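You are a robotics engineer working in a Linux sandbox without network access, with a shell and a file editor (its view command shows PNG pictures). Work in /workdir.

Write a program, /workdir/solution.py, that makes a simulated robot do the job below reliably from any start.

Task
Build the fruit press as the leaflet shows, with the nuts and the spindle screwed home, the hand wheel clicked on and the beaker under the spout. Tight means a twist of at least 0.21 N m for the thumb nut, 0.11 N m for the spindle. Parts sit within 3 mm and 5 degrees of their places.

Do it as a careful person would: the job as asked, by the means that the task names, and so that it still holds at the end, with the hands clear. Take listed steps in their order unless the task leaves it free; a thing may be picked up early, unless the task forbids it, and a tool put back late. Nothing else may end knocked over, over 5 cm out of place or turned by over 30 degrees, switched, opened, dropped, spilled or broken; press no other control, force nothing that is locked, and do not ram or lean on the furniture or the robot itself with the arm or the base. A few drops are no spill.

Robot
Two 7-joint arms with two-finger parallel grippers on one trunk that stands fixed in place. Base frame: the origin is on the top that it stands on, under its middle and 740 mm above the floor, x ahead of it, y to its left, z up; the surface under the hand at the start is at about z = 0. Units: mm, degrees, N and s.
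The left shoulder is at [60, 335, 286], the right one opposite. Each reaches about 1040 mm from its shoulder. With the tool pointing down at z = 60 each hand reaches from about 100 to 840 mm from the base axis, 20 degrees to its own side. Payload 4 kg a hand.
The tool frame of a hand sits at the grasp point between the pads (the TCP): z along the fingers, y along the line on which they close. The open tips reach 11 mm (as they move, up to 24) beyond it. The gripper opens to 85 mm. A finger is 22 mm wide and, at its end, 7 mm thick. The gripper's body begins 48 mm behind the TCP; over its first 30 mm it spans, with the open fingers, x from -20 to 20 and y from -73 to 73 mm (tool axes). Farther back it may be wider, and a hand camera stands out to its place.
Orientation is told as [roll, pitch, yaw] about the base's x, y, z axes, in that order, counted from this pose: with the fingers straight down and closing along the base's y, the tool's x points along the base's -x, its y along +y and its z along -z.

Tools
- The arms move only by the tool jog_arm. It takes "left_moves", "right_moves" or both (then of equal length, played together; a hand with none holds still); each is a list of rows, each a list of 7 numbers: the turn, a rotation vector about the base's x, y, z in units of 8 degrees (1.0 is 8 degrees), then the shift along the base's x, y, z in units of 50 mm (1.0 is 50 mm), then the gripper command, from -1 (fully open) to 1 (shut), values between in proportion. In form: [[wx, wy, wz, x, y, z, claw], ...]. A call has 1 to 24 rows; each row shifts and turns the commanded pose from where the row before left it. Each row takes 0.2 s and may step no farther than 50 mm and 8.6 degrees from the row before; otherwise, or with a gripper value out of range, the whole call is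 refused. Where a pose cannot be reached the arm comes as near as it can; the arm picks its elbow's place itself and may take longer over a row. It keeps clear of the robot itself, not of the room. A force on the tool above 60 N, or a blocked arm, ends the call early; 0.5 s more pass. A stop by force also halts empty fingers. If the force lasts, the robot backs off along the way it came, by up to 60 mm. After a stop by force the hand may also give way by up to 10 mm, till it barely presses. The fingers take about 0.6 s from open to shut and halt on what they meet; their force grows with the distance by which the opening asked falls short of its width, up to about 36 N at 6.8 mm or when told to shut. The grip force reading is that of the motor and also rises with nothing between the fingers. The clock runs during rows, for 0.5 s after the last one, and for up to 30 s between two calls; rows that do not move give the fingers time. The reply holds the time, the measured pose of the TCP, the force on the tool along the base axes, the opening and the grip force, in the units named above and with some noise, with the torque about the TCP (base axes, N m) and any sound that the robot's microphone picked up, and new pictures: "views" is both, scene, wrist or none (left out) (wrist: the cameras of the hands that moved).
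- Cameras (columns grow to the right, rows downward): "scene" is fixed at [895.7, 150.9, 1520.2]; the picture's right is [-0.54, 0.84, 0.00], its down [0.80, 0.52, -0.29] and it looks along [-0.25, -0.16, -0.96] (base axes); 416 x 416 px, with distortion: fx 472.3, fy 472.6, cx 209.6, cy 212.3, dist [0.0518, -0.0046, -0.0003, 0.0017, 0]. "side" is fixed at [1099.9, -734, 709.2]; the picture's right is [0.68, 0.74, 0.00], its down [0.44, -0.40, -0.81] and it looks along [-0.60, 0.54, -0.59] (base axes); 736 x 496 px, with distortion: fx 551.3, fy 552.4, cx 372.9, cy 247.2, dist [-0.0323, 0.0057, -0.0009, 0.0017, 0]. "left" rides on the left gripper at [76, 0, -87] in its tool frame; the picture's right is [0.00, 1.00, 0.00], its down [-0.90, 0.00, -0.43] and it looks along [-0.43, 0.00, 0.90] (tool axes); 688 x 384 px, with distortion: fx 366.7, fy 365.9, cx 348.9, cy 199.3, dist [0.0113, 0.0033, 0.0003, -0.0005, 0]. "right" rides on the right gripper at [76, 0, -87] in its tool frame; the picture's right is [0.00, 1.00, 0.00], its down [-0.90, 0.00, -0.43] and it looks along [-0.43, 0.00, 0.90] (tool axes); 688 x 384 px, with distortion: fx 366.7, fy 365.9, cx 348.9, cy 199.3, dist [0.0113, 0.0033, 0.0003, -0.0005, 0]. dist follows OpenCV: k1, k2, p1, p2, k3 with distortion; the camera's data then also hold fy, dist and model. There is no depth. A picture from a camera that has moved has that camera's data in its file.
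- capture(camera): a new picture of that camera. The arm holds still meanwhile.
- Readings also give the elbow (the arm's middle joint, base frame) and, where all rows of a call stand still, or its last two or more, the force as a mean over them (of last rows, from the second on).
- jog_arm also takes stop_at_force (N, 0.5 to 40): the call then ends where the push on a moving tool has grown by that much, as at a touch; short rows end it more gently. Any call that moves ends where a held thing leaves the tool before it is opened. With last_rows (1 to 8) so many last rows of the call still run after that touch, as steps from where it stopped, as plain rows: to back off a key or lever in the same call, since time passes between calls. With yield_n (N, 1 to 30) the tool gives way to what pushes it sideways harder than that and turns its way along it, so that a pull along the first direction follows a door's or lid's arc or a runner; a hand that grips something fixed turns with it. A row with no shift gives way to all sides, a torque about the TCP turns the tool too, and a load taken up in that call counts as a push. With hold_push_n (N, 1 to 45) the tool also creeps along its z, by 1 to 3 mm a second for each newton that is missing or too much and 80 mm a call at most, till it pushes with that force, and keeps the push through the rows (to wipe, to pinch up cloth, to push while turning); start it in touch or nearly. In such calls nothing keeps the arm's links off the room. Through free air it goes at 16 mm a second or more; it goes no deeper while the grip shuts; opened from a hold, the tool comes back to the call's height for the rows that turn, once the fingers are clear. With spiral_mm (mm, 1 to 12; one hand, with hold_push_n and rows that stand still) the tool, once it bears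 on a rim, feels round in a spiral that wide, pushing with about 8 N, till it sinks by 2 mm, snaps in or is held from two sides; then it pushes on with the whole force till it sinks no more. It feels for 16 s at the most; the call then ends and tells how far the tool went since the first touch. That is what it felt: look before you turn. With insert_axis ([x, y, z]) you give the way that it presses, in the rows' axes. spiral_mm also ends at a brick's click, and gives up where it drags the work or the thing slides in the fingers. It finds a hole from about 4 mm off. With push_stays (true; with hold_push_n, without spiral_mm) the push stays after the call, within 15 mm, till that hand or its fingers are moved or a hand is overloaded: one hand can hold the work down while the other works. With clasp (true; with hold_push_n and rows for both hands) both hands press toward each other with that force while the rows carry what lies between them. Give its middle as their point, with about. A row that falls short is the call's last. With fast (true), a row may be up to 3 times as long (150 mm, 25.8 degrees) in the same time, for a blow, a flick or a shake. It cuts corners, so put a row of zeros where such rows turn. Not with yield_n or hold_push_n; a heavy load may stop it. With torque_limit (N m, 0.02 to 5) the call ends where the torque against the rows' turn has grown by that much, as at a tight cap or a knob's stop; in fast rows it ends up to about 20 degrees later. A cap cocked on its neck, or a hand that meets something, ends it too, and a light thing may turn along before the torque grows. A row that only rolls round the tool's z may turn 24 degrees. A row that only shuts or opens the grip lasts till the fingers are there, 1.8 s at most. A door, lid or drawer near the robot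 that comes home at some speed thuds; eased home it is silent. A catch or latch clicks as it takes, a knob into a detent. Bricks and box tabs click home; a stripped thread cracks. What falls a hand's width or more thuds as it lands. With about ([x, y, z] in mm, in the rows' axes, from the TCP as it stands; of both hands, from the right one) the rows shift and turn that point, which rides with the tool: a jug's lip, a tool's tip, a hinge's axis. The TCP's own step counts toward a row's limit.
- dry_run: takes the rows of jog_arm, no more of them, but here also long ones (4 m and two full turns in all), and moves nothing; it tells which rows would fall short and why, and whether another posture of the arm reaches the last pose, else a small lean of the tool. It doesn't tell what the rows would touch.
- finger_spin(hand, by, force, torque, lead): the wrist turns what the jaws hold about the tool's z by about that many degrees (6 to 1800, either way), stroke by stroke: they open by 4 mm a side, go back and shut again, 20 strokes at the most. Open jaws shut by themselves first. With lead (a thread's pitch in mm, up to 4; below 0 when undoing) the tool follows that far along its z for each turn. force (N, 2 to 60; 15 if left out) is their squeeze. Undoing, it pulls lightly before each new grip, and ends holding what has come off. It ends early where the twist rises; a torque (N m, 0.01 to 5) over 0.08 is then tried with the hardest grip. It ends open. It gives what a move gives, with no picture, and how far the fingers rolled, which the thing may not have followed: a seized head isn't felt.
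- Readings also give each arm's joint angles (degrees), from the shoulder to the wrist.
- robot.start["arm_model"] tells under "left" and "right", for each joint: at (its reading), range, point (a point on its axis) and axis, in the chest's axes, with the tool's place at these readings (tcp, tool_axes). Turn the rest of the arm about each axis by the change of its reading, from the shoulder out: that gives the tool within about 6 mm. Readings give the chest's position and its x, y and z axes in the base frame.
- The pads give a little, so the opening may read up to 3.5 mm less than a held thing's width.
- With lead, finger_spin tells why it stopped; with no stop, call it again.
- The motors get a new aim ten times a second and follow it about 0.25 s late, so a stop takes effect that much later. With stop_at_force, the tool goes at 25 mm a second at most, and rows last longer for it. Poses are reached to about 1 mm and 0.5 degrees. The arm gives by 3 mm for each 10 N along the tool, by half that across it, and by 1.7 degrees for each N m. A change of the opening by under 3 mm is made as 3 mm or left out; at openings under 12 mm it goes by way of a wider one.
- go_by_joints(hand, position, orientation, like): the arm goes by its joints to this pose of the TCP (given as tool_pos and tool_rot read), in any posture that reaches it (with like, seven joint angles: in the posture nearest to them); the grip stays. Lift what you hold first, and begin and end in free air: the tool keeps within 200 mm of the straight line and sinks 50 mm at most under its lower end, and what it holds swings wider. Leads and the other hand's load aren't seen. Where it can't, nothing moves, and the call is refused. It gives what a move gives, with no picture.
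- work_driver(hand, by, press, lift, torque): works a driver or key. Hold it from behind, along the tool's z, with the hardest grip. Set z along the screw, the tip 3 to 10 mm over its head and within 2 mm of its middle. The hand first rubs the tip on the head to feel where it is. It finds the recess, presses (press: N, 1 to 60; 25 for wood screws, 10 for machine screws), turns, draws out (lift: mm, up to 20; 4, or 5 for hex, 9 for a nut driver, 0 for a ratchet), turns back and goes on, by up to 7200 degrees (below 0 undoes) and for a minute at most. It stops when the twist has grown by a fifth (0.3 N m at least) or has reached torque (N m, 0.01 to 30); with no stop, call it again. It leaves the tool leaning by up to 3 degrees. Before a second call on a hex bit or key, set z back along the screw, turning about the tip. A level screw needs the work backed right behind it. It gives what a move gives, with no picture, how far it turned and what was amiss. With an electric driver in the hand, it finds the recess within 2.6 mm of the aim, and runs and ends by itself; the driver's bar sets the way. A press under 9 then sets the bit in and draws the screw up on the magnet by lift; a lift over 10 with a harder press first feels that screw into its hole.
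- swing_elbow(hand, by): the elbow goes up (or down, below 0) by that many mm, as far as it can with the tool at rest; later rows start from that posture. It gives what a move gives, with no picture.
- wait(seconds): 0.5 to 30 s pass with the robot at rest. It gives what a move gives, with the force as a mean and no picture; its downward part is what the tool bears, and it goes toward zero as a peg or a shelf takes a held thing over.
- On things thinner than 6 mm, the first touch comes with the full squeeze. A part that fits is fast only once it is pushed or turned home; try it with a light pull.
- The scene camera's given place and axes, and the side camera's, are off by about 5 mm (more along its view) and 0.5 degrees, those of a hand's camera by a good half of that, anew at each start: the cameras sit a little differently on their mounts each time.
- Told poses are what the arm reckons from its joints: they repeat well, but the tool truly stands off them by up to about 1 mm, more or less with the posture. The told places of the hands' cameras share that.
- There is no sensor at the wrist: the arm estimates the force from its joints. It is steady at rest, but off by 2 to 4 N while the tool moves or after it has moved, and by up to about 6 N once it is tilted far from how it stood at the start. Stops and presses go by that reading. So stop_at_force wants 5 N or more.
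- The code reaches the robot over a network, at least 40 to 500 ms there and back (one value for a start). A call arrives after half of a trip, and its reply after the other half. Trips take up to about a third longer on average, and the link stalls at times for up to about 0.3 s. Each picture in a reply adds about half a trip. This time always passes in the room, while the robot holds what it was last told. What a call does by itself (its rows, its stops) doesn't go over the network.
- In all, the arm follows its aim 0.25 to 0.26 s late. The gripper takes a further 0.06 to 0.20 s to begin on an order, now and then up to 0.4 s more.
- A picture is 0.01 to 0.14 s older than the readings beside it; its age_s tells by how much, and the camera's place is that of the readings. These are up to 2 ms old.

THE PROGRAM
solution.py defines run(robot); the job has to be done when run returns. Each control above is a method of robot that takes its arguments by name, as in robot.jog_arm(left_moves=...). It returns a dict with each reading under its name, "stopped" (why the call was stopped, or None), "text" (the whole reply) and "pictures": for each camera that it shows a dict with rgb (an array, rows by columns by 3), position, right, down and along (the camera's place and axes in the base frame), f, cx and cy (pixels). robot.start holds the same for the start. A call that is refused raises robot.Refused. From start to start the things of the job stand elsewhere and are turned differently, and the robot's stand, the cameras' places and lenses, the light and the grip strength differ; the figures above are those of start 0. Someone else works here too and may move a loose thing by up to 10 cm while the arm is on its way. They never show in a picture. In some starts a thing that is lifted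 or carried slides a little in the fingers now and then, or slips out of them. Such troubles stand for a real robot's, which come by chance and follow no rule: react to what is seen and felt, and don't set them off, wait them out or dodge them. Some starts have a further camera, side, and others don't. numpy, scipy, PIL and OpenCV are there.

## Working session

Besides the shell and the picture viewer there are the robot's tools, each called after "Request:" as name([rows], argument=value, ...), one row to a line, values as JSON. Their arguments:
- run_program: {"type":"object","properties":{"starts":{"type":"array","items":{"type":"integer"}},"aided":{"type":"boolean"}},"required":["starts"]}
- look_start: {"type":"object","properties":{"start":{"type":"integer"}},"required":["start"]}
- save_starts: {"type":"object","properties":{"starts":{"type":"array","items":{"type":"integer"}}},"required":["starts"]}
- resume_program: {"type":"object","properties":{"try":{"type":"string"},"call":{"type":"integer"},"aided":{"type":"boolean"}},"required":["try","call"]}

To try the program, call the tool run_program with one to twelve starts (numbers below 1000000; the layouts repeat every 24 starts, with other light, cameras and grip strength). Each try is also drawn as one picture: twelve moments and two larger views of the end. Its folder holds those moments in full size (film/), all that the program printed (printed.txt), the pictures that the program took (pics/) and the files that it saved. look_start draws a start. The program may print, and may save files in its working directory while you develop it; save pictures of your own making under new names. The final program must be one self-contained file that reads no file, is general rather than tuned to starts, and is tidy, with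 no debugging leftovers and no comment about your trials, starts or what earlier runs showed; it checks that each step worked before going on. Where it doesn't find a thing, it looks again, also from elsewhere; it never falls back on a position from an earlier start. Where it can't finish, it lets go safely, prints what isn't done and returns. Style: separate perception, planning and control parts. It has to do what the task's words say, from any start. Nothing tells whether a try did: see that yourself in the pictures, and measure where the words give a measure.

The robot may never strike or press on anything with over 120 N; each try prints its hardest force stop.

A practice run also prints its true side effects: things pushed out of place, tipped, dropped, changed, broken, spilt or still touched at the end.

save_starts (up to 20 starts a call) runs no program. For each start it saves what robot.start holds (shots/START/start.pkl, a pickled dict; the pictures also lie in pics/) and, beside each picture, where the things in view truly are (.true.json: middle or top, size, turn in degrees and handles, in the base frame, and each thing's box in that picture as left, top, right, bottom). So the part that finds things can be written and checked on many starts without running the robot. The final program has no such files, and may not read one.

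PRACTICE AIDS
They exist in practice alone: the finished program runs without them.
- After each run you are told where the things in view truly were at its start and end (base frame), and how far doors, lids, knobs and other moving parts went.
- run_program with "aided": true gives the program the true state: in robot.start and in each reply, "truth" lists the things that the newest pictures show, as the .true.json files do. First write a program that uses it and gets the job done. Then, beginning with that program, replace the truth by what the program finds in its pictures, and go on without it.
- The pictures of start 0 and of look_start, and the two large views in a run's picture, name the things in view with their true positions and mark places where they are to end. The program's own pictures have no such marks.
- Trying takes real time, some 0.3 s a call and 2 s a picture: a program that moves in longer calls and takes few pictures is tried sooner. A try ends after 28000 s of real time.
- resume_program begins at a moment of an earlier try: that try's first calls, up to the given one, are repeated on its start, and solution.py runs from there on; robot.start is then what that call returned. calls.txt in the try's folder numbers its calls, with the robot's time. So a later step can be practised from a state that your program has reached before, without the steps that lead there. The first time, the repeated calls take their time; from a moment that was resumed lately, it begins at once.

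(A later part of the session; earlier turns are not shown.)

```bash
cd /workdir/dev; sed -n 400,700p src/30_perception.py
```

```text
def scattered(merits, places, crowd):
    """The indices of some places, best first, with at most a crowd of them from any one patch of the table."""
    patches, order = Counter(), []
    for index in np.argsort(-merits)[:20000]:
        patch = tuple(places[index, :2] // 70)
        patches[patch] += 1
        if patches[patch] <= crowd:
            order.append(index)
    return order


class Volume:
    """The space round a place in which a stray part is sought."""

    CELL, SIZE = 4.0, (150, 150, 72)

    def __init__(self, clues, known, place):
        self.clues = clues
        self.origin = np.r_[place[:2] - self.CELL * np.array(self.SIZE[:2]) / 2, -8]
        self.cells = self.origin + self.CELL * np.indices(self.SIZE).reshape(3, -1).T
        feet = self.cells[::self.SIZE[2]] * [1, 1, 0]
        votes = sum(2 * on_top.astype(int) - shown for on_top, shown in (clue.at(feet, clue.table) for clue in clues))
        self.room = self.cells[:, 2] + 100 * np.repeat(votes < 0, self.SIZE[2])
        for thing in known:
            corners = moved(thing.pose, thing.shape.corners)
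            near = ((self.cells > corners.min(0) - 12) & (self.cells < corners.max(0) + 12)).all(1)
            self.room[near] = np.minimum(self.room[near], thing.distance(self.cells[near]))
        self.likeness = np.mean([clue.at(self.cells, clue.odds)[0] for clue in clues], axis=0)

    def index(self, points):
        cells = ((points - self.origin) / self.CELL).round().astype(int)
        return np.ravel_multi_index(np.moveaxis(cells, -1, 0), self.SIZE, mode="clip")

    def unrest(self, points):
        """How badly each set of points sinks into what is known, or floats above it."""
        room = self.room[self.index(points)]
        return 0.3 * np.maximum(-room - 1.5, 0).mean(-1) + 0.02 * np.maximum(room.min(-1) - 3, 0)

    def merit(self, points, normals):
        """How well each set of surface points covers the pixels that look like the part."""
        merit = -self.unrest(points)
        for clue in self.clues:
            facing = np.einsum("nki,ni->nk", normals, unit(clue.view.pose[:3, 3] - points[:, 0]))
            merit += 4 * (np.maximum(facing, 0) * clue.at(points, clue.odds)[0]).mean(1) / len(self.clues)
        return merit

    def poses(self, shape, count, rest=None):
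        """The likeliest poses of a shape, lying anyhow or in one way on the table, each with its merit."""
        chance = np.random.default_rng(0)
        skin = chance.choice(shape.skin, 150)
        normals, skin = shape.normals(skin), skin - shape.middle
        free = rest is None
        tries, kept, rounds = (100000, 300, 250) if free else (10000, 40, 80)

        def turned(rotations, vectors):
            return vectors @ rotations.as_matrix().transpose(0, 2, 1)

        def merit(rotations, places):
            return self.merit(turned(rotations, skin) + places[:, None], turned(rotations, normals))

        def spins(angles):
            return Rotation.from_rotvec(angles * [0, 0, 1])

        weights = np.maximum(self.likeness - 0.1, 1e-3) ** 2 * (self.room > 0) * (self.room < 40)
        rotations = (Rotation.random(tries, chance) if free else
                     spins(chance.uniform(0, 2 * np.pi, (tries, 1))) * Rotation.from_matrix(rest[:3, :3]))
        places = (chance.choice(self.cells, tries, p=weights / weights.sum())
                  - rotations.apply(chance.choice(skin, tries)))
        if not free:
            places[:, 2] = moved(rest, shape.middle)[2]
        points = turned(rotations, skin[:30]) + places[:, None]
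        best = scattered(self.likeness[self.index(points)].mean(1) - self.unrest(points), places, kept // 4)[:kept]
        rotations, places = rotations[best], places[best]
        merits, levers = merit(rotations, places), (shape.size.sum() - shape.size) / 2.5
        for stride in np.geomspace(6, 0.7, rounds):
            twists, shifts = chance.normal(size=(2, kept, 3)) * stride
            trial = (rotations * Rotation.from_rotvec(twists / levers) if free else spins(twists / shape.radius) * rotations,
                     places + shifts * [0.5, 0.5, 0.5 * free])
            gained = merit(*trial)
            better = gained > merits
            merits[better], places[better] = gained[better], trial[1][better]
            rotations = Rotation.from_quat(np.where(better[:, None], trial[0].as_quat(), rotations.as_quat()))
        poses = []
        for index in scattered(merits, places, kept // 8):
            pose = shift(*places[index]) @ turn(*rotations[index].as_rotvec(degrees=True)) @ shift(*-shape.middle)
            if len(poses) < count and all(shape.unlike(pose, other) > 3.5 for _, other in poses):
                poses.append((merits[index], pose))
        return poses


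def free_fit(views, part, known, reach):
    """Fits a part in all its freedoms, within a few times `reach` of where it is thought to be."""
    sways = np.minimum(np.degrees(2.5 * reach / (part.shape.size.sum() - part.shape.size)), 3 * reach)
    sways[2] *= bool(KINDS[part.name].period)
    return fit(views, [part], known, part.pose @ shift(*part.shape.middle), (reach, reach, reach, *sways))


def hunt(views, part, colours, known, place, guesses):
    """The likeliest pose of a part that may lie anyhow round a place, and how much edge speaks for it."""
    shape, palette = part.shape, palette_of(colours)
    volume = Volume([Clues(view, palette, known) for view in views], known, place)
    chance_support = 0.25 if shape.solids[0].material == "steel" else 0.36

    def fitted(pose, reach):
        found = free_fit(views, part.at(pose), known, reach)
        pose = found.motion @ pose
        return (found.support - volume.unrest(moved(pose, shape.skin)) - chance_support) * found.extent, pose

    poses = volume.poses(shape, 10)
    for tilt in KINDS[part.name].tilts:
        poses += volume.poses(shape, 3, shape.lying(tilt))
    top = max(merit for merit, _ in poses)
    starts = [pose for merit, pose in poses if merit >= min(0.3 * top, top)] + guesses
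    _, pose = max((fitted(pose, 3) for pose in starts), key=lambda pair: pair[0])
    middle = shift(*moved(pose, shape.middle))
    starts = [shape.flipped(pose, axis) for axis in range(3)]
    starts += [middle @ turn(z=angle) @ inverse(middle) @ pose for angle in range(0, 360, 45 if shape.radius < 40 else 360)]
    return max((fitted(pose, 2) for pose in starts), key=lambda pair: pair[0])


def calibrate(views, thing, others):
    """How a hand's camera really sits on its mount, and the pose of the thing that the views show."""
    mount, pose = np.eye(4), thing.pose
    for spread in ((6, 6, 4, 0.4, 0.4, 2), (1, 1, 1, 0.3, 0.3, 0.5)):
        placed = thing.at(pose)
        frame = centre_frame(placed)
        sightings = []
        for view in views:
            view.pose = view.told @ mount
            found = fit([view], [placed], others, frame, spread)
            if found.support > 0.4:
                sightings.append((view.told, inverse(view.pose) @ found.motion @ frame))
        if len(sightings) < 3:
            return None

        def placing(values):
            return frame @ nudge([values[6], values[7], 0, 0, 0, values[8]])

        def misfit(values):
            errors = [values[:6] / [3, 3, 3, 0.3, 0.3, 0.3], values[6:] / 20]
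            for told, seen in sightings:
                offset, rotation = step_between(placing(values), told @ nudge(values[:6]) @ seen)
                errors += [offset / [0.35, 0.35, 0.7], rotation / [0.25, 0.25, 0.15]]
            return np.concatenate(errors)

        values = least_squares(misfit, np.zeros(9), loss="soft_l1", f_scale=2.0).x
        mount, pose = nudge(values[:6]), placing(values) @ inverse(frame) @ pose
    for view in views:
        view.pose = view.told @ mount
    return mount, pose


class Scene:
    """What is known of the things on the table."""

    ON_TABLE = "base", "rack", "beam", "black hoop", "brass hoop", "plunger", "block", "beaker", "wheel", "nut", "nut"

    def __init__(self):
        self.things = [Thing(name, KINDS[name].shape, np.eye(4), lost=True) for name in self.ON_TABLE]
        self.things += [Thing(seat.name, KINDS[seat.name].shape, seat.pose, self.named(host), seat.hover)
                        for host, seats in HOLDERS.items() for seat in seats]
        self.base = self.named("base")
        self.fixtures = []
        self.colours = defaultdict(list)    # in which each kind of part has lately been seen
        self.ground = []                    # points at which things have stood, and so of the table

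    def named(self, name):
        return next(thing for thing in self.things if thing.name == name)

    def lost(self):
        return [thing for thing in self.things if thing.lost]

    def known(self, *without):
        return [thing for thing in self.things + self.fixtures
                if not thing.lost and not (thing.host and thing.host.lost) and thing not in without]

    def group(self, thing):
        """A thing and all that stands in it."""
        return [thing] + [rider for rider in self.things if rider.host is thing]

    def lose(self, thing):
        thing.host, thing.lift, thing.built, thing.lost, thing.sought = None, 30.0, None, True, False

    def shove(self, thing, motion):
        for member in self.group(thing):
            member.pose = motion @ member.pose

    def period(self, thing):
        return 360 if thing.fallen else KINDS[thing.name].period

    def note_colours(self, view, things):
        for part in {thing.name: thing for thing in things if KINDS[thing.name].grasps}.values():
            colours = colours_of(view, part, self.known(part))
            if len(colours) > 10:
                self.colours[part.name] = self.colours[part.name][-7:] + [colours]

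    def track(self, view, thing, sway, need=0.42):
        """Places a thing on the table anew if the view shows it about where it was. Returns whether it does."""
        group = self.group(thing)
        slender = int(thing.shape.size[1] / thing.shape.size[0] / 3) * (not thing.fallen)
        starts = [thing.pose @ shift(y=35 * step) @ inverse(thing.pose) for step in range(-slender, slender + 1)]
        fits = [slide_fit(view, carried(start, group), self.known(*group), sway, self.period(thing))
                for start in starts]
        found, start = max(zip(fits, starts), key=lambda pair: pair[0].weight)
        if found.support < need * (0.6 if thing.shape.solids[0].material == "steel" else 1) or found.extent < 15:
            return False
        self.shove(thing, found.motion @ start)
        self.note_colours(view, [thing])
        return True

    def refine(self, view, part, frame, spread, need=0.33, starts=(np.eye(4),)):
        """Places one part anew, in all six freedoms. Returns whether the view shows it."""
        fits = [fit([view], carried(start, [part]), self.known(part), start @ frame, spread) for start in starts]
        found, start = max(zip(fits, starts), key=lambda pair: pair[0].weight)
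        if found.support < need:
            return False
        part.pose = found.motion @ start @ part.pose
        self.note_colours(view, [part])
        return True

    def face(self, views, thing):
        """Gives a thing that looks much the same from both ends a half turn, if the views speak for it."""
        group = self.group(thing)
        half_turn = thing.pose @ turn(z=180) @ inverse(thing.pose)
        both = [[slide_fit(view, carried(start, group), self.known(*group), 4, 360) for view in views]
                for start in (np.eye(4), half_turn)]
        ahead, behind = (sum(found.weight for found in fits) for fits in both)
        if behind > ahead:
            self.shove(thing, max(both[1], key=lambda found: found.weight).motion @ half_turn)

    def find(self, views, thing):
        """Looks all over the table for a lost thing that stands on it."""
        x, y = self.base.middle[:2]
        area = (150, 900, -700, 700) if self.base.lost else (x - 540, x + 540, y - 540, y + 540)
        upright = inverse(thing.pose)
        merit, motion = search(views, carried(upright, self.group(thing)), self.known(), area, KINDS[thing.name].period)
        print("find", thing.name, round(merit, 2), None if motion is None else motion[:2, 3].round())
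        if merit > 0.5:
            self.shove(thing, motion @ upright)
            thing.lost = False
            if self.period(thing) == 360:
                self.face(views, thing)
            self.ground += list(moved(thing.pose, thing.shape.corners)[:, :2])
            for view in views * (thing is not self.base):
                self.note_colours(view, self.group(thing))

    def find_leaflet(self, views):
        """Looks for the leaflet, which stands somewhere behind the press."""
        x, y, _ = moved(self.base.pose, [-190, -200, 0])
        leaflet = Thing("leaflet", LEAFLET, turn(z=heading(self.base.pose) - 35))
        merit, motion = search(views, [leaflet], [self.base], (x - 350, x + 350, y - 350, y + 350), 70)
        print("find leaflet", round(merit, 2), None if motion is None else (inverse(self.base.pose) @ motion)[:2, 3].round())
        if merit > 0.45:
            self.fixtures = carried(motion, [leaflet])

    def hunt(self, views, part, place):
        """Looks round a place for a lost part that may lie anyhow."""
        seats = [(self.base, seat) for seat in STEPS]
        seats += [(self.named(name), seat) for name in HOLDERS for seat in HOLDERS[name]]
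        guesses = [part.pose] + [host.pose @ seat.pose for host, seat in seats if seat.name == part.name]
        guesses = [pose for pose in guesses if norm(pose[:2, 3] - place[:2]) < 120]
        merit, pose = hunt(views, part, np.vstack(self.colours[part.name]), self.known(), place, guesses)
        print("hunt", part.name, round(merit), part.at(pose).middle.round(), round(part.at(pose).tilt))
        if merit < 12:
            return
        kind = KINDS[part.name]
        part.pose, part.lost = part.shape.flipped(pose, 0) if kind.reversible and pose[2, 2] < 0 else pose, False
        if 0 in kind.tilts and abs(part.pose[2, 3]) < 3.5 and np.radians(part.tilt) * part.shape.radius < 3:
            part.pose = centre_frame(part) @ shift(z=-part.middle[2])

    def check(self, views):
        """Takes all things for lost that the views should show where they were, and do not."""
        for thing in self.known(*self.fixtures):
            group = self.group(thing)
            showing = [view for view in views if Outline(view, group, self.known(*group), 1).weights.sum() > 15
                       and view.shows(moved(thing.pose, thing.shape.corners)).all()]
            showing.sort(key=lambda view: norm(view.pose[:3, 3] - thing.middle))
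            if showing and not thing.host and not any(self.track(view, thing, 4) for view in showing):
                self.lose(thing)

    def check_staves(self, views):
        """Takes the staves for lost that no longer stand in their slots."""
        for stave in self.known():
            if stave.name == "stave" and stave.host:
                found = free_fit(views, stave, self.known(stave), 1)
                if found.extent > 80 and (found.support < 0.42 or STAVE.unlike(found.motion @ stave.pose, stave.pose) > 5):
                    self.lose(stave)
```

```bash
cd /workdir/dev; cat src/40_planning.py src/50_control.py
```

```text
# ======================================================================================
# Planning: reach, clearance, grasps, viewpoints and routes.
# A stance is a tool pose as six numbers: its position, its lean about x and y, and its yaw,
# which counts on past a half turn so that the wrist is never asked to pass its stop.
# ======================================================================================

CRUISE = 125.0      # above all loose things
SHOVE = 100.0       # how far someone may have moved one


def pose_of(stance):
    return shift(*stance[:3]) @ turn(*stance[3:5]) @ turn(z=stance[5]) @ FINGERS_DOWN


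class Limb:
    """The reach of an arm that works with its elbow up."""

    UPPER_ARM, FOREARM, WRIST = 421.0, 314.0, 309.5

    def __init__(self, shoulder):
        self.shoulder = np.array(shoulder, float)
        self.shunned = []       # poses at which something has gone wrong

    def elbow_and_wrist(self, tool):
        wrist = moved(tool, [0, 0, -self.WRIST])
        out = unit(wrist - self.shoulder)
        span = np.clip(norm(wrist - self.shoulder), 150, self.UPPER_ARM + self.FOREARM)
        along = (self.UPPER_ARM ** 2 - self.FOREARM ** 2 + span ** 2) / (2 * span)
        up = unit(np.dot(DOWN, out) * out - DOWN)
        return self.shoulder + out * along + up * np.sqrt(max(self.UPPER_ARM ** 2 - along ** 2, 0)), wrist

    def posture(self, tool):
        """The span from shoulder to wrist, the wrist's bend and roll, and how far ahead the elbow is."""
        elbow, wrist = self.elbow_and_wrist(tool)
        forearm = (wrist - elbow) @ tool[:3, :3]
        bend = angle_between(forearm, [0, 0, 1])
        level_roll = self.stance(tool)[5] - bearing(wrist - self.shoulder)
        roll = level_roll + wrapped(bearing(forearm) - level_roll) * ramp(bend, 15, 40)
        ahead = (elbow - self.shoulder)[:2] @ unit((wrist - self.shoulder)[:2])
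        return norm(wrist - self.shoulder), bend, max(abs(roll), abs(level_roll)), ahead

    def strain(self, tool):
        """How awkward a pose is; infinite if it is out of reach."""
        span, bend, roll, ahead = self.posture(tool)
        if not 265 < span < 722 or bend > 112 or roll > 152:
            return np.inf
        shunned = sum(norm((tool - pose)[:3] * [60, 60, 60, 1]) < 20 for pose in self.shunned)
        return (1.5 * ramp(span, 695, 722) + ramp(bend, 25, 0) + (roll / 150) ** 2 + ramp(roll, 135, 152)
                + 4 * ramp(ahead, 100, 0) + 3 * shunned)

    def stance(self, tool, near=None):
        """The stance of a pose, with the yaw that lies nearest to a given one or to the far side."""
        lean = unit(np.cross(DOWN, tool[:3, 2])) * angle_between(DOWN, tool[:3, 2])
        if near is None:
            near = bearing(moved(tool, [0, 0, -self.WRIST]) - self.shoulder)
        return np.r_[tool[:3, 3], lean[:2], near + wrapped(heading(turn(*-lean) @ tool) - near)]

    def outward_lean(self, point):
        return np.cross(DOWN, unit((point - self.shoulder) * [1, 1, 0]))[:2]

    def raised(self, stance, height=0.0):
        """A stance lifted to a height, and leaning outward as far as the reach demands."""
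        stance = np.r_[stance[:2], max(stance[2], height), stance[3:]]
        for _ in range(20):
            span, bend, *_ = self.posture(pose_of(stance))
            if span < 718 and bend < 110:
                break
            stance[3:5] += 2 * self.outward_lean(stance[:3])
        return stance


def height_of(tool, opening):
    """How far the hand is above the table, less a margin that grows away from its tips."""
    corners = hand_shape(round(opening)).corners
    return (moved(tool, corners)[:, 2] + 0.06 * np.minimum(corners[:, 2], 0)).min()


class Obstacles:
    """The table and the surfaces of the things on it."""

    FAR = 25.0

    def __init__(self, things):
        self.points = np.vstack([thing.skin for thing in things] + [np.zeros((0, 3))])
        self.loose = [thing for thing in things if not thing.built and thing.name not in ("base", "leaflet")]

    def floor(self, start, goal, width):
        """The height that clears all loose things that might have been moved into a lane."""
        lane = np.linspace(start[:2], goal[:2], 20)
        return 20 + max([25] + [moved(thing.pose, thing.shape.corners)[:, 2].max() for thing in self.loose
                                if norm(lane - thing.middle[:2], axis=1).min() < SHOVE + width + thing.shape.size[:2].max() / 2])

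    def gap(self, shape, pose):
        """The room that is left round a shape at a pose, counted up to FAR."""
        local = moved(inverse(pose), self.points)
        local = local[((local > shape.corners.min(0) - self.FAR) & (local < shape.corners.max(0) + self.FAR)).all(1)]
        gap = self.FAR
        for solid in shape.solids:
            near = local[((local - solid.middle) ** 2).sum(1) < (solid.radius + self.FAR) ** 2]
            gap = min(gap, solid.distance(near).min(initial=self.FAR))
        return gap

    def room(self, limb, tool, opening, load=None):
        """The room round the hand, its forearm and a load, which is a thing posed in the tool's frame."""
        hand = hand_shape(round(opening))
        elbow, wrist = limb.elbow_and_wrist(tool)
        tall = self.points[self.points[:, 2] > min(elbow[2], wrist[2]) - 90] - elbow
        share = np.clip(tall @ (wrist - elbow) / limb.FOREARM ** 2, 0, 1)
        forearm = norm(tall - share[:, None] * (wrist - elbow), axis=1).min(initial=np.inf) - 60
        room = min(self.gap(hand, tool), forearm, 3 * height_of(tool, opening))
        if load is None:
            return room
        return min(room, self.gap(load.shape, tool @ load.pose), moved(tool @ load.pose, load.shape.corners)[:, 2].min())

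    def room_along(self, limb, tool, opening, way):
        return min(self.room(limb, shift(*way * share) @ tool, opening) for share in (0, 0.15, 0.3, 0.6, 1))


def row_count(start, end, pace, turning=8.0):
    change = end - start
    return max(norm(change[:3]) / pace, (norm(change[3:5]) + abs(change[5])) / turning)


def plan_route(limb, start, goal, obstacles, opening, load=None):
    """Stances that lead up, across and down to a goal with room to spare, or None.

    A load is kept low for as much of the way as it can be.
    """
    corners = np.vstack([hand_shape(round(opening)).corners] + ([moved(load.pose, load.shape.corners)] if load else []))
    floor = obstacles.floor(start, goal, max(load.shape.radius, 50)) if load else CRUISE
    floor *= norm(goal[:2] - start[:2]) > 60

    def room(stance):
        return obstacles.room(limb, pose_of(stance), opening, load)

    def lowest(stance):
        return moved(pose_of(stance), corners)[:, 2].min()

    def is_free(first, last, need, above=-np.inf):
        shares = np.linspace(0, 1, int(row_count(first, last, 12, 5)) + 2)
        return (min(lowest(first), lowest(last)) >= above
                and all(room(first + (last - first) * share) >= need for share in shares))

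    def low_road(up, over):
        for share in (0.85, 0.7, 0.55, 0.4, 0.25):
            top = up + (over - up) * share
            height = max(start[2], *(end[2] + floor - lowest(end) for end in (start, top)))
            first, foot = (np.r_[end[:2], height, end[3:]] for end in (start, top))
            if top[2] > height + 40 and is_free(first, foot, 18) and is_free(foot, top, 18):
                return [first, foot, top]
        return [up]

    leaving, arriving = min(room(start) - 2, 8), np.clip(room(goal) - 2, 0, 8)
    if not load and is_free(start, goal, 18, floor):
        return [goal]
    for need in (18, 8):
        for height in np.arange(max(start[2], goal[2]), 520, 20):
            up, over = limb.raised(start, height), limb.raised(goal, height)
            if is_free(up, over, need, floor) and is_free(start, up, leaving) and is_free(over, goal, arriving):
                return (low_road(up, over) if load and floor else [up]) + [over, goal]
    return None


def plan_view(limb, target, distance, camera_bearing, obstacles, opening, obliquity=25.5):
    """A tool pose whose camera looks at a point, from about a bearing and so far off the vertical."""
    choices = []
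    for yaw, lean in product(camera_bearing + np.arange(-180, 180, 15), (0, 8, 16, 25.5, 34, 42)):
        tool = pose_of(np.r_[0, 0, 0, lean * limb.outward_lean(target), yaw])
        camera = tool @ CAMERA_IN_TOOL
        tool[:3, 3] = target - distance * camera[:3, 2] - camera[:3, 3]
        cost = (limb.strain(tool) + abs(yaw - camera_bearing) / 20 + lean / 40
                + abs(angle_between(camera[:3, 2], DOWN) - obliquity) / 10)
        if cost < np.inf:
            choices.append((cost, tool))
    choices.sort(key=lambda choice: choice[0])
    return next((tool for _, tool in choices if obstacles.room(limb, tool, opening) > 18), None)


@dataclass
class Transfer:
    cost: float
    part: Thing
    grasp: Grasp
    host: Thing
    seat: Seat              # turned to suit the grasp
    pick: np.ndarray = None     # the part's pose where it is taken, turned likewise

    def target(self, height=0.0, aside=0.0):
        """The part's pose at its seat, or above and beside it."""
        return shift(z=height) @ frame_of(self.host) @ shift(aside) @ self.seat.pose


def way_out(part, obstacles):
    """The shift by which a part is best lifted free."""
    if part.host:
        return part.lift * UP
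    slants = [part.pose[:3, 2], -part.pose[:3, 2]] + [unit(UP + turn(z=angle)[:3, 0]) for angle in range(0, 360, 45)]
    ways = [part.lift * UP] + [1.4 * part.lift * way for way in slants if way[2] > 0.35]
    return max(ways, key=lambda way: min(-1.5, *(obstacles.gap(part.shape, shift(*way * share) @ part.pose)
                                                 for share in (0.2, 0.45, 0.7, 1))))


def best_turn(limb, poses, grasp, obstacles, way):
    """Of some poses of a part, the best for a hand that holds it there and along a way: its cost and the pose."""
    strains = [max(limb.strain(pose @ grasp.tool), limb.strain(shift(*way) @ pose @ grasp.tool)) for pose in poses]
    best = np.inf, None
    for index in np.argsort(strains):
        if strains[index] >= best[0]:
            break
        tool, back = poses[index] @ grasp.tool, poses[index][:3, :3] @ grasp.back
        room = min(obstacles.room_along(limb, tool, grasp.width + grasp.spare, each)
                   for each in [way] + [70 * back] * bool(back[2] < 0.99))
        cost = strains[index] + 3 * ramp(room, 7, 1)
        if room > 1 and cost < best[0]:
            best = cost, poses[index]
    return best


def plan_placing(limb, part, grasp, host, seat, obstacles, rest=np.eye(4)):
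    """How an arm puts a part, held in some way, into a seat or lays it there; None if it cannot."""
    frame = frame_of(host)
    poses = [frame @ seat.pose @ turn(z=angle) @ rest
             for angle in np.arange(0, 360, seat.period or KINDS[part.name].period or 15)]
    poses = [pose for pose in poses if host or obstacles.gap(part.shape, pose) > 15]
    way_in = frame[:3, :3] @ [seat.aside, 0, 4 if seat.aside else seat.hover]
    cost, place = best_turn(limb, poses, grasp, obstacles, way_in)
    return None if place is None else Transfer(cost, part, grasp, host, replace(seat, pose=inverse(frame) @ place))


def plan_transfer(limb, part, host, seat, obstacles):
    """The best way for an arm to take a part to a seat, or None."""
    kind = KINDS[part.name]
    poses = [part.pose @ turn(z=angle) for angle in np.arange(0, 360, kind.period or 15)]
    lift, best = way_out(part, obstacles), None
    for grasp in sorted(kind.grasps, key=lambda grasp: grasp.cost):
        if best and grasp.cost >= best.cost:
            break
        cost, pick = best_turn(limb, poses, grasp, obstacles, lift)
        plan = None if pick is None else plan_placing(limb, part, grasp, host, seat, obstacles)
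        if plan and (not best or plan.cost + cost + grasp.cost < best.cost):
            best = replace(plan, cost=plan.cost + cost + grasp.cost, pick=pick)
    return best


def awkwardness(tool):
    return (angle_between(tool[:3, 2], DOWN) / 45) ** 2


def pinches(part):
    """The grasps of a part that lies anyhow: by any handle, at any lean, and as deep as the table allows."""
    up = part.pose[2, :3]
    for handle in KINDS[part.name].handles:
        length = norm(np.subtract(handle.end, handle.start))
        spine, tip = np.linspace(handle.start, handle.end, int(length) + 1), tip_reach(handle.width)
        lines = ([turn(z=bearing(up) + angle)[:3, 1] for angle in range(0, 360, 30)] if handle.across is None
                 else [np.multiply(handle.across, side) for side in (-1, 1)])
        count = min(int(length / 16) + 1, 5)
        for line, lean, index in product(lines, range(-60, 61, 10), range(count)):
            if abs(line @ up) > 0.6:
                continue
            down = unit((line @ up) * line - up)
            frame = shift(*spine[int((index + 0.5) / count * length)])
            frame[:3, :3] = np.c_[np.cross(line, down), line, down]
            deepest = frame @ turn(y=lean) @ shift(z=8 - tip)
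            least = (2 - height_of(part.pose @ deepest, handle.width + 10)) / -(down @ up)
            for rise in {max(least, each) for each in (0, 4, 8)}:
                tool = shift(*-rise * down) @ deepest
                x, _, z = moved(inverse(tool), spine).T
                held = spine[(np.abs(x) < 10.5) & (z < tip - 0.5) & (z > tip - 30)]
                if len(held) >= 6:
                    point = held.mean(0)
                    cost = 8 / len(held) + norm(point - part.shape.middle) / 45 + 3 * abs(line @ up) + 4 / handle.width
                    yield Grasp(tool, point, handle.width, 10, cost + awkwardness(part.pose @ tool),
                                (2, 0.4, 2, 1, 3, 1), -tool[:3, 2])


def rests(part, grasp):
    """The poses in which a held part can be set on the table, each with the one that it comes to rest in."""
    kind = KINDS[part.name]
    spins = [0] if kind.period >= 180 else np.array([90, 270]) - bearing(grasp.tool[:3, 1])
    for tilts in [(tilt, tilt) for tilt in kind.tilts] + list(kind.topples):
        for spin in spins if tilts[0] else [0]:
            yield [kind.shape.lying(tilt) @ turn(z=spin) for tilt in tilts]


def free_spots(ground, obstacles, limb, part):
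    """A few seats on open parts of the table, within an arm's easy reach and near a part."""
    axes = [np.arange(low, high, 20) for low, high in zip(np.min(ground, axis=0), np.max(ground, axis=0))]
    grid = np.stack(np.meshgrid(*axes), -1).reshape(-1, 2)
    inside, room = depth_within(ground, grid), cKDTree(obstacles.points[:, :2]).query(grid)[0]
    merit = (np.minimum(room, 90) + 0.3 * np.minimum(inside, 100) - 0.05 * norm(grid - part.middle[:2], axis=1)
             - 0.1 * np.abs(norm(grid - limb.shoulder[:2], axis=1) - 480))
    spots = []
    for index in np.argsort(-merit):
        if inside[index] > 15 and room[index] > 35 and all(norm(grid[index] - spot) > 80 for spot in spots):
            spots.append(grid[index])
    return [Seat(part.name, shift(*spot), 5, 35, 15) for spot in spots[:5]]


def depth_within(points, probes):
    """How far some probes lie inside the convex outline of some points in a plane."""
    sides = ConvexHull(points).equations
    return -(probes @ sides[:, :2].T + sides[:, 2]).max(1)


def plan_shunts(limb, part, places, obstacles, held=None):
    """Ways to set a part down at some places, the more upright first: each transfer, and the part after it.

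    The part is taken by a pinch, unless it is held by some grasp already.
    """
    options = []
    for grasp in [held] if held else pinches(part):
        strain = 0 if held else limb.strain(part.pose @ grasp.tool)
        holder = [(np.eye(4), np.eye(4), [place for place in places if place[0]])]
        for rest, settled, seats in holder + [(*poses, [place for place in places if not place[0]])
                                              for poses in rests(part, grasp)]:
            tool, after = rest @ grasp.tool, part.at(settled)
            if seats and strain < np.inf and awkwardness(tool) < 2.1 and (seats[0][0] or height_of(tool, grasp.width + grasp.spare) > 1.5):
                rank = 0 if not after.fallen else 1 if after.tilt < part.tilt - 30 else 2
                options.append((rank, grasp.cost + strain + awkwardness(tool), grasp, rest, settled, seats))
    lift, itself = way_out(part, obstacles), Obstacles([part])

    @lru_cache(maxsize=None)
    def pick_cost(grasp):
        if held:
            return 0.0
        tool, opening = part.pose @ grasp.tool, grasp.width + grasp.spare
        clear = (itself.gap(hand_shape(round(grasp.width + 3)), tool) > 0
                 and min(itself.gap(hand_shape(round(opening)), tool @ shift(z=-back)) for back in (0, 10, 25)) > 1.5)
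        return best_turn(limb, [part.pose], grasp, obstacles, lift)[0] if clear else np.inf

    for rank in range(3):
        ranked = sorted((option[1:] for option in options if option[0] == rank), key=lambda option: option[0])
        ranked = islice((option for option in ranked if pick_cost(option[1]) < np.inf), 30)
        for cost, grasp, rest, settled, seats in islice(sorted(ranked, key=lambda option: option[0] + pick_cost(option[1])), 12):
            plans = [plan_placing(limb, part, grasp, host, seat, obstacles, rest) for host, seat in seats]
            for plan in sorted(filter(None, plans), key=lambda plan: plan.cost)[:2]:
                after = replace(part, pose=plan.target() @ inverse(rest) @ settled, host=plan.host, lift=plan.seat.hover)
                yield replace(plan, cost=plan.cost + cost, pick=part.pose), after
# ======================================================================================
# Control: the arms' moves, grips and pictures.
# ======================================================================================

class Trouble(Exception):
    """A step did not go as it should."""


class Link:
    """The robot and its latest readings."""

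    def __init__(self, robot):
        self.robot = robot
        self.readings = dict(robot.start)
        self.heard = ""

    def call(self, control, **arguments):
        try:
            reply = getattr(self.robot, control)(**arguments)
        except self.robot.Refused as refusal:
            raise Trouble(f"{control} was refused: {refusal}") from refusal
        self.readings.update(reply)
        self.heard += "".join(line for line in reply["text"].splitlines() if line.startswith("heard"))
        return reply

    def view(self, camera):
        return View(self.call("capture", camera=camera)["pictures"][camera])


def eased(start, goal, pace):
    """Poses, one to a row, on the straight way between two stances; a quick move eases in and out."""
    count = int(np.ceil(row_count(start, goal, pace) - 1e-6))
    ease = [1 / 3, 2 / 3] if pace > 10 and row_count(start, goal, 12, 3) > 1 else []
    speeds = np.array(ease + [1.0] * max(count - len(ease), 0 if ease else 1) + ease[::-1])
    return [pose_of(start + (goal - start) * share) for share in np.cumsum(speeds) / speeds.sum()]


class Arm:
    MAX_ROWS = 24

    def __init__(self, link, side):
        self.link, self.side = link, side
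        self.sign = 1 if side == "left" else -1
        self.limb = Limb(np.add(link.readings["chest position"], [60, 335 * self.sign, 0]))
        self.mount = None       # how its camera sits, once that is measured
        self.asked = 85.0
        self.load = None        # the held part, posed in the tool's frame
        self.aim = self.yaw = None
        self.take_bearings()
        self.easy_posture = self.reading("joint angles")
        self.parking = pose_of(np.r_[self.limb.shoulder[:2] + [400, 120 * self.sign], 380, 0, 0, 0])

    def reading(self, name):
        return np.array(self.link.readings[f"{self.side}_{name}"], float)

    @property
    def tool(self):
        pose = shift(*self.reading("tool_pos"))
        pose[:3, :3] = Rotation.from_euler("xyz", self.reading("tool_rot"), degrees=True).as_matrix()
        return pose @ turn(y=180)

    @property
    def stance(self):
        return self.stance_of(self.aim)

    @property
    def opening(self):
        return float(self.reading("grip_width"))

    def stance_of(self, tool):
        """The stance of a pose near the present one."""
        return self.limb.stance(tool, self.yaw)

    def take_bearings(self):
        """Reads off where the tool is and how far the wrist is wound up."""
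        self.aim = self.tool
        self.yaw = bearing(self.aim[:3, 3] - self.limb.shoulder) - self.sign * self.reading("joint angles")[6]

    def jog(self, steps, **options):
        """Sends shifts and turns as rows. Returns why the arm was stopped, or None."""
        rows = [[*(rotation / 8 * min(1, 8.55 / max(norm(rotation), 1e-9))),
                 *(offset / 50 * min(1, 49.8 / max(norm(offset), 1e-9))), 1 - 2 * self.asked / 85]
                for offset, rotation in steps]
        return self.link.call("jog_arm", **{f"{self.side}_moves": np.round(rows, 5).tolist()}, **options)["stopped"]

    def hold(self, rows=1, **options):
        return self.jog([(np.zeros(3), np.zeros(3))] * rows, **options)

    def follow(self, poses, **options):
        """Goes through poses, one to a row. Returns why the arm was stopped, or None.

        Part of what the arm misses a pose by is chance, so the next move makes up for only part of it.
        """
        for first in range(0, len(poses), self.MAX_ROWS):
            chain = [self.aim] + poses[first:first + self.MAX_ROWS]
            stopped = self.jog([step_between(a, b) for a, b in zip(chain, chain[1:])], **options)
            reached = np.argmin([row_count(self.limb.stance(pose), self.limb.stance(self.tool), 45)
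                                 for pose in chain]) if stopped else len(chain) - 1
            for pose in chain[:reached + 1]:
                self.yaw = self.stance_of(pose)[5]
            self.aim = self.tool if stopped else chain[-1]
            if stopped:
                return stopped
        miss = norm(self.aim[:3, 3] - self.tool[:3, 3])
        self.aim = blend(self.aim, self.tool, 0.55 + 0.45 * ramp(miss, 1.2, 4))
        return None

    def sail(self, stances, pace=45.0):
        """Goes through free air, straight from each stance to the next."""
        poses = []
        for start, goal in zip([self.stance] + stances, stances):
            if goal is stances[-1] or row_count(start, goal, 2, 1) > 1:
                poses += poses[-1:] + eased(start, goal, pace)
        stopped = self.follow(poses)
        if stopped:
            raise Trouble(f"the {self.side} arm was stopped: {stopped}")
        offset, rotation = step_between(self.tool, poses[-1])
        if norm(offset) > 10 or norm(rotation) > 5:
            self.limb.shunned.append(poses[-1])
            self.aim = self.tool
            raise Trouble(f"the {self.side} arm does not get to where it is sent")

    def move(self, tool, pace=45.0):
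        self.sail([self.stance_of(tool)], pace)

    def rise(self, height, pace=45.0):
        self.move(shift(z=height) @ self.aim, pace)

    def settle(self, tool, tolerance=0.7):
        """Makes up for what the last move missed a pose by."""
        for allowed in (tolerance, 1.5 * tolerance, 2.5 * tolerance):
            if norm(self.tool[:2, 3] - tool[:2, 3]) > allowed:
                self.move(tool)
        if norm(self.tool[:3, 3] - tool[:3, 3]) > 5:
            raise Trouble(f"the {self.side} arm does not get to where it is sent")

    def feel(self, tool, force, pace):
        """Goes slowly toward a pose until it is there or pushes with a force. Returns whether it does push."""
        stopped = self.follow(eased(self.stance, self.stance_of(tool), pace), stop_at_force=force)
        if stopped and "force" not in stopped:
            raise Trouble(f"the {self.side} arm was stopped: {stopped}")
        return bool(stopped)

    def grope(self, reach, force):
        """Feels round for a hole under the held part."""
        self.hold(2, hold_push_n=force, spiral_mm=reach, insert_axis=list(DOWN))
        self.aim = shift(z=-0.6 * max(self.reading("contact_force")[2], 0)) @ self.tool

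    def spin(self, angle, pitch, torque=None):
        """Turns what is between the jaws. Returns how far the fingers rolled, and whether the twist rose."""
        options = {"torque": torque} if torque else {"force": 40}
        reply = self.link.call("finger_spin", hand=self.side, by=angle, lead=pitch * np.sign(angle), **options)
        self.take_bearings()
        self.asked = self.opening
        return abs(reply.get("fingers rolled", 0.0)), bool(reply["stopped"])

    def unwind(self):
        """Goes back to an easy posture if the joints have wound up toward their stops."""
        joints = np.abs(self.reading("joint angles"))
        if joints[[0, 2, 4]].max() > 130 or joints[6] > 170:
            self.follow(eased(self.stance, self.limb.raised(self.stance, 400), 45))
            orientation = Rotation.from_matrix((self.parking @ turn(y=180))[:3, :3]).as_euler("xyz", degrees=True)
            self.link.call("go_by_joints", hand=self.side, position=self.parking[:3, 3].tolist(),
                           orientation=orientation.tolist(), like=self.easy_posture.tolist())
            self.take_bearings()

    def travel(self, tool, obstacles):
        """Goes to a pose by a route that keeps clear of the obstacles."""
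        if not self.load:
            self.unwind()
        route = plan_route(self.limb, self.stance, self.limb.stance(tool), obstacles,
                           max(self.opening, self.asked), self.load)
        if route is None:
            raise Trouble(f"the {self.side} arm has no free route")
        self.sail(route, 25 if self.load else 45)

    def grip(self, opening):
        self.asked = float(np.clip(opening, 0, 85))
        self.hold()

    def look(self):
        self.hold(views="wrist")
        hand = Thing("hand", hand_shape(round(self.opening)), self.tool)
        return View(self.link.readings["pictures"][self.side], self.mount, hand)
```

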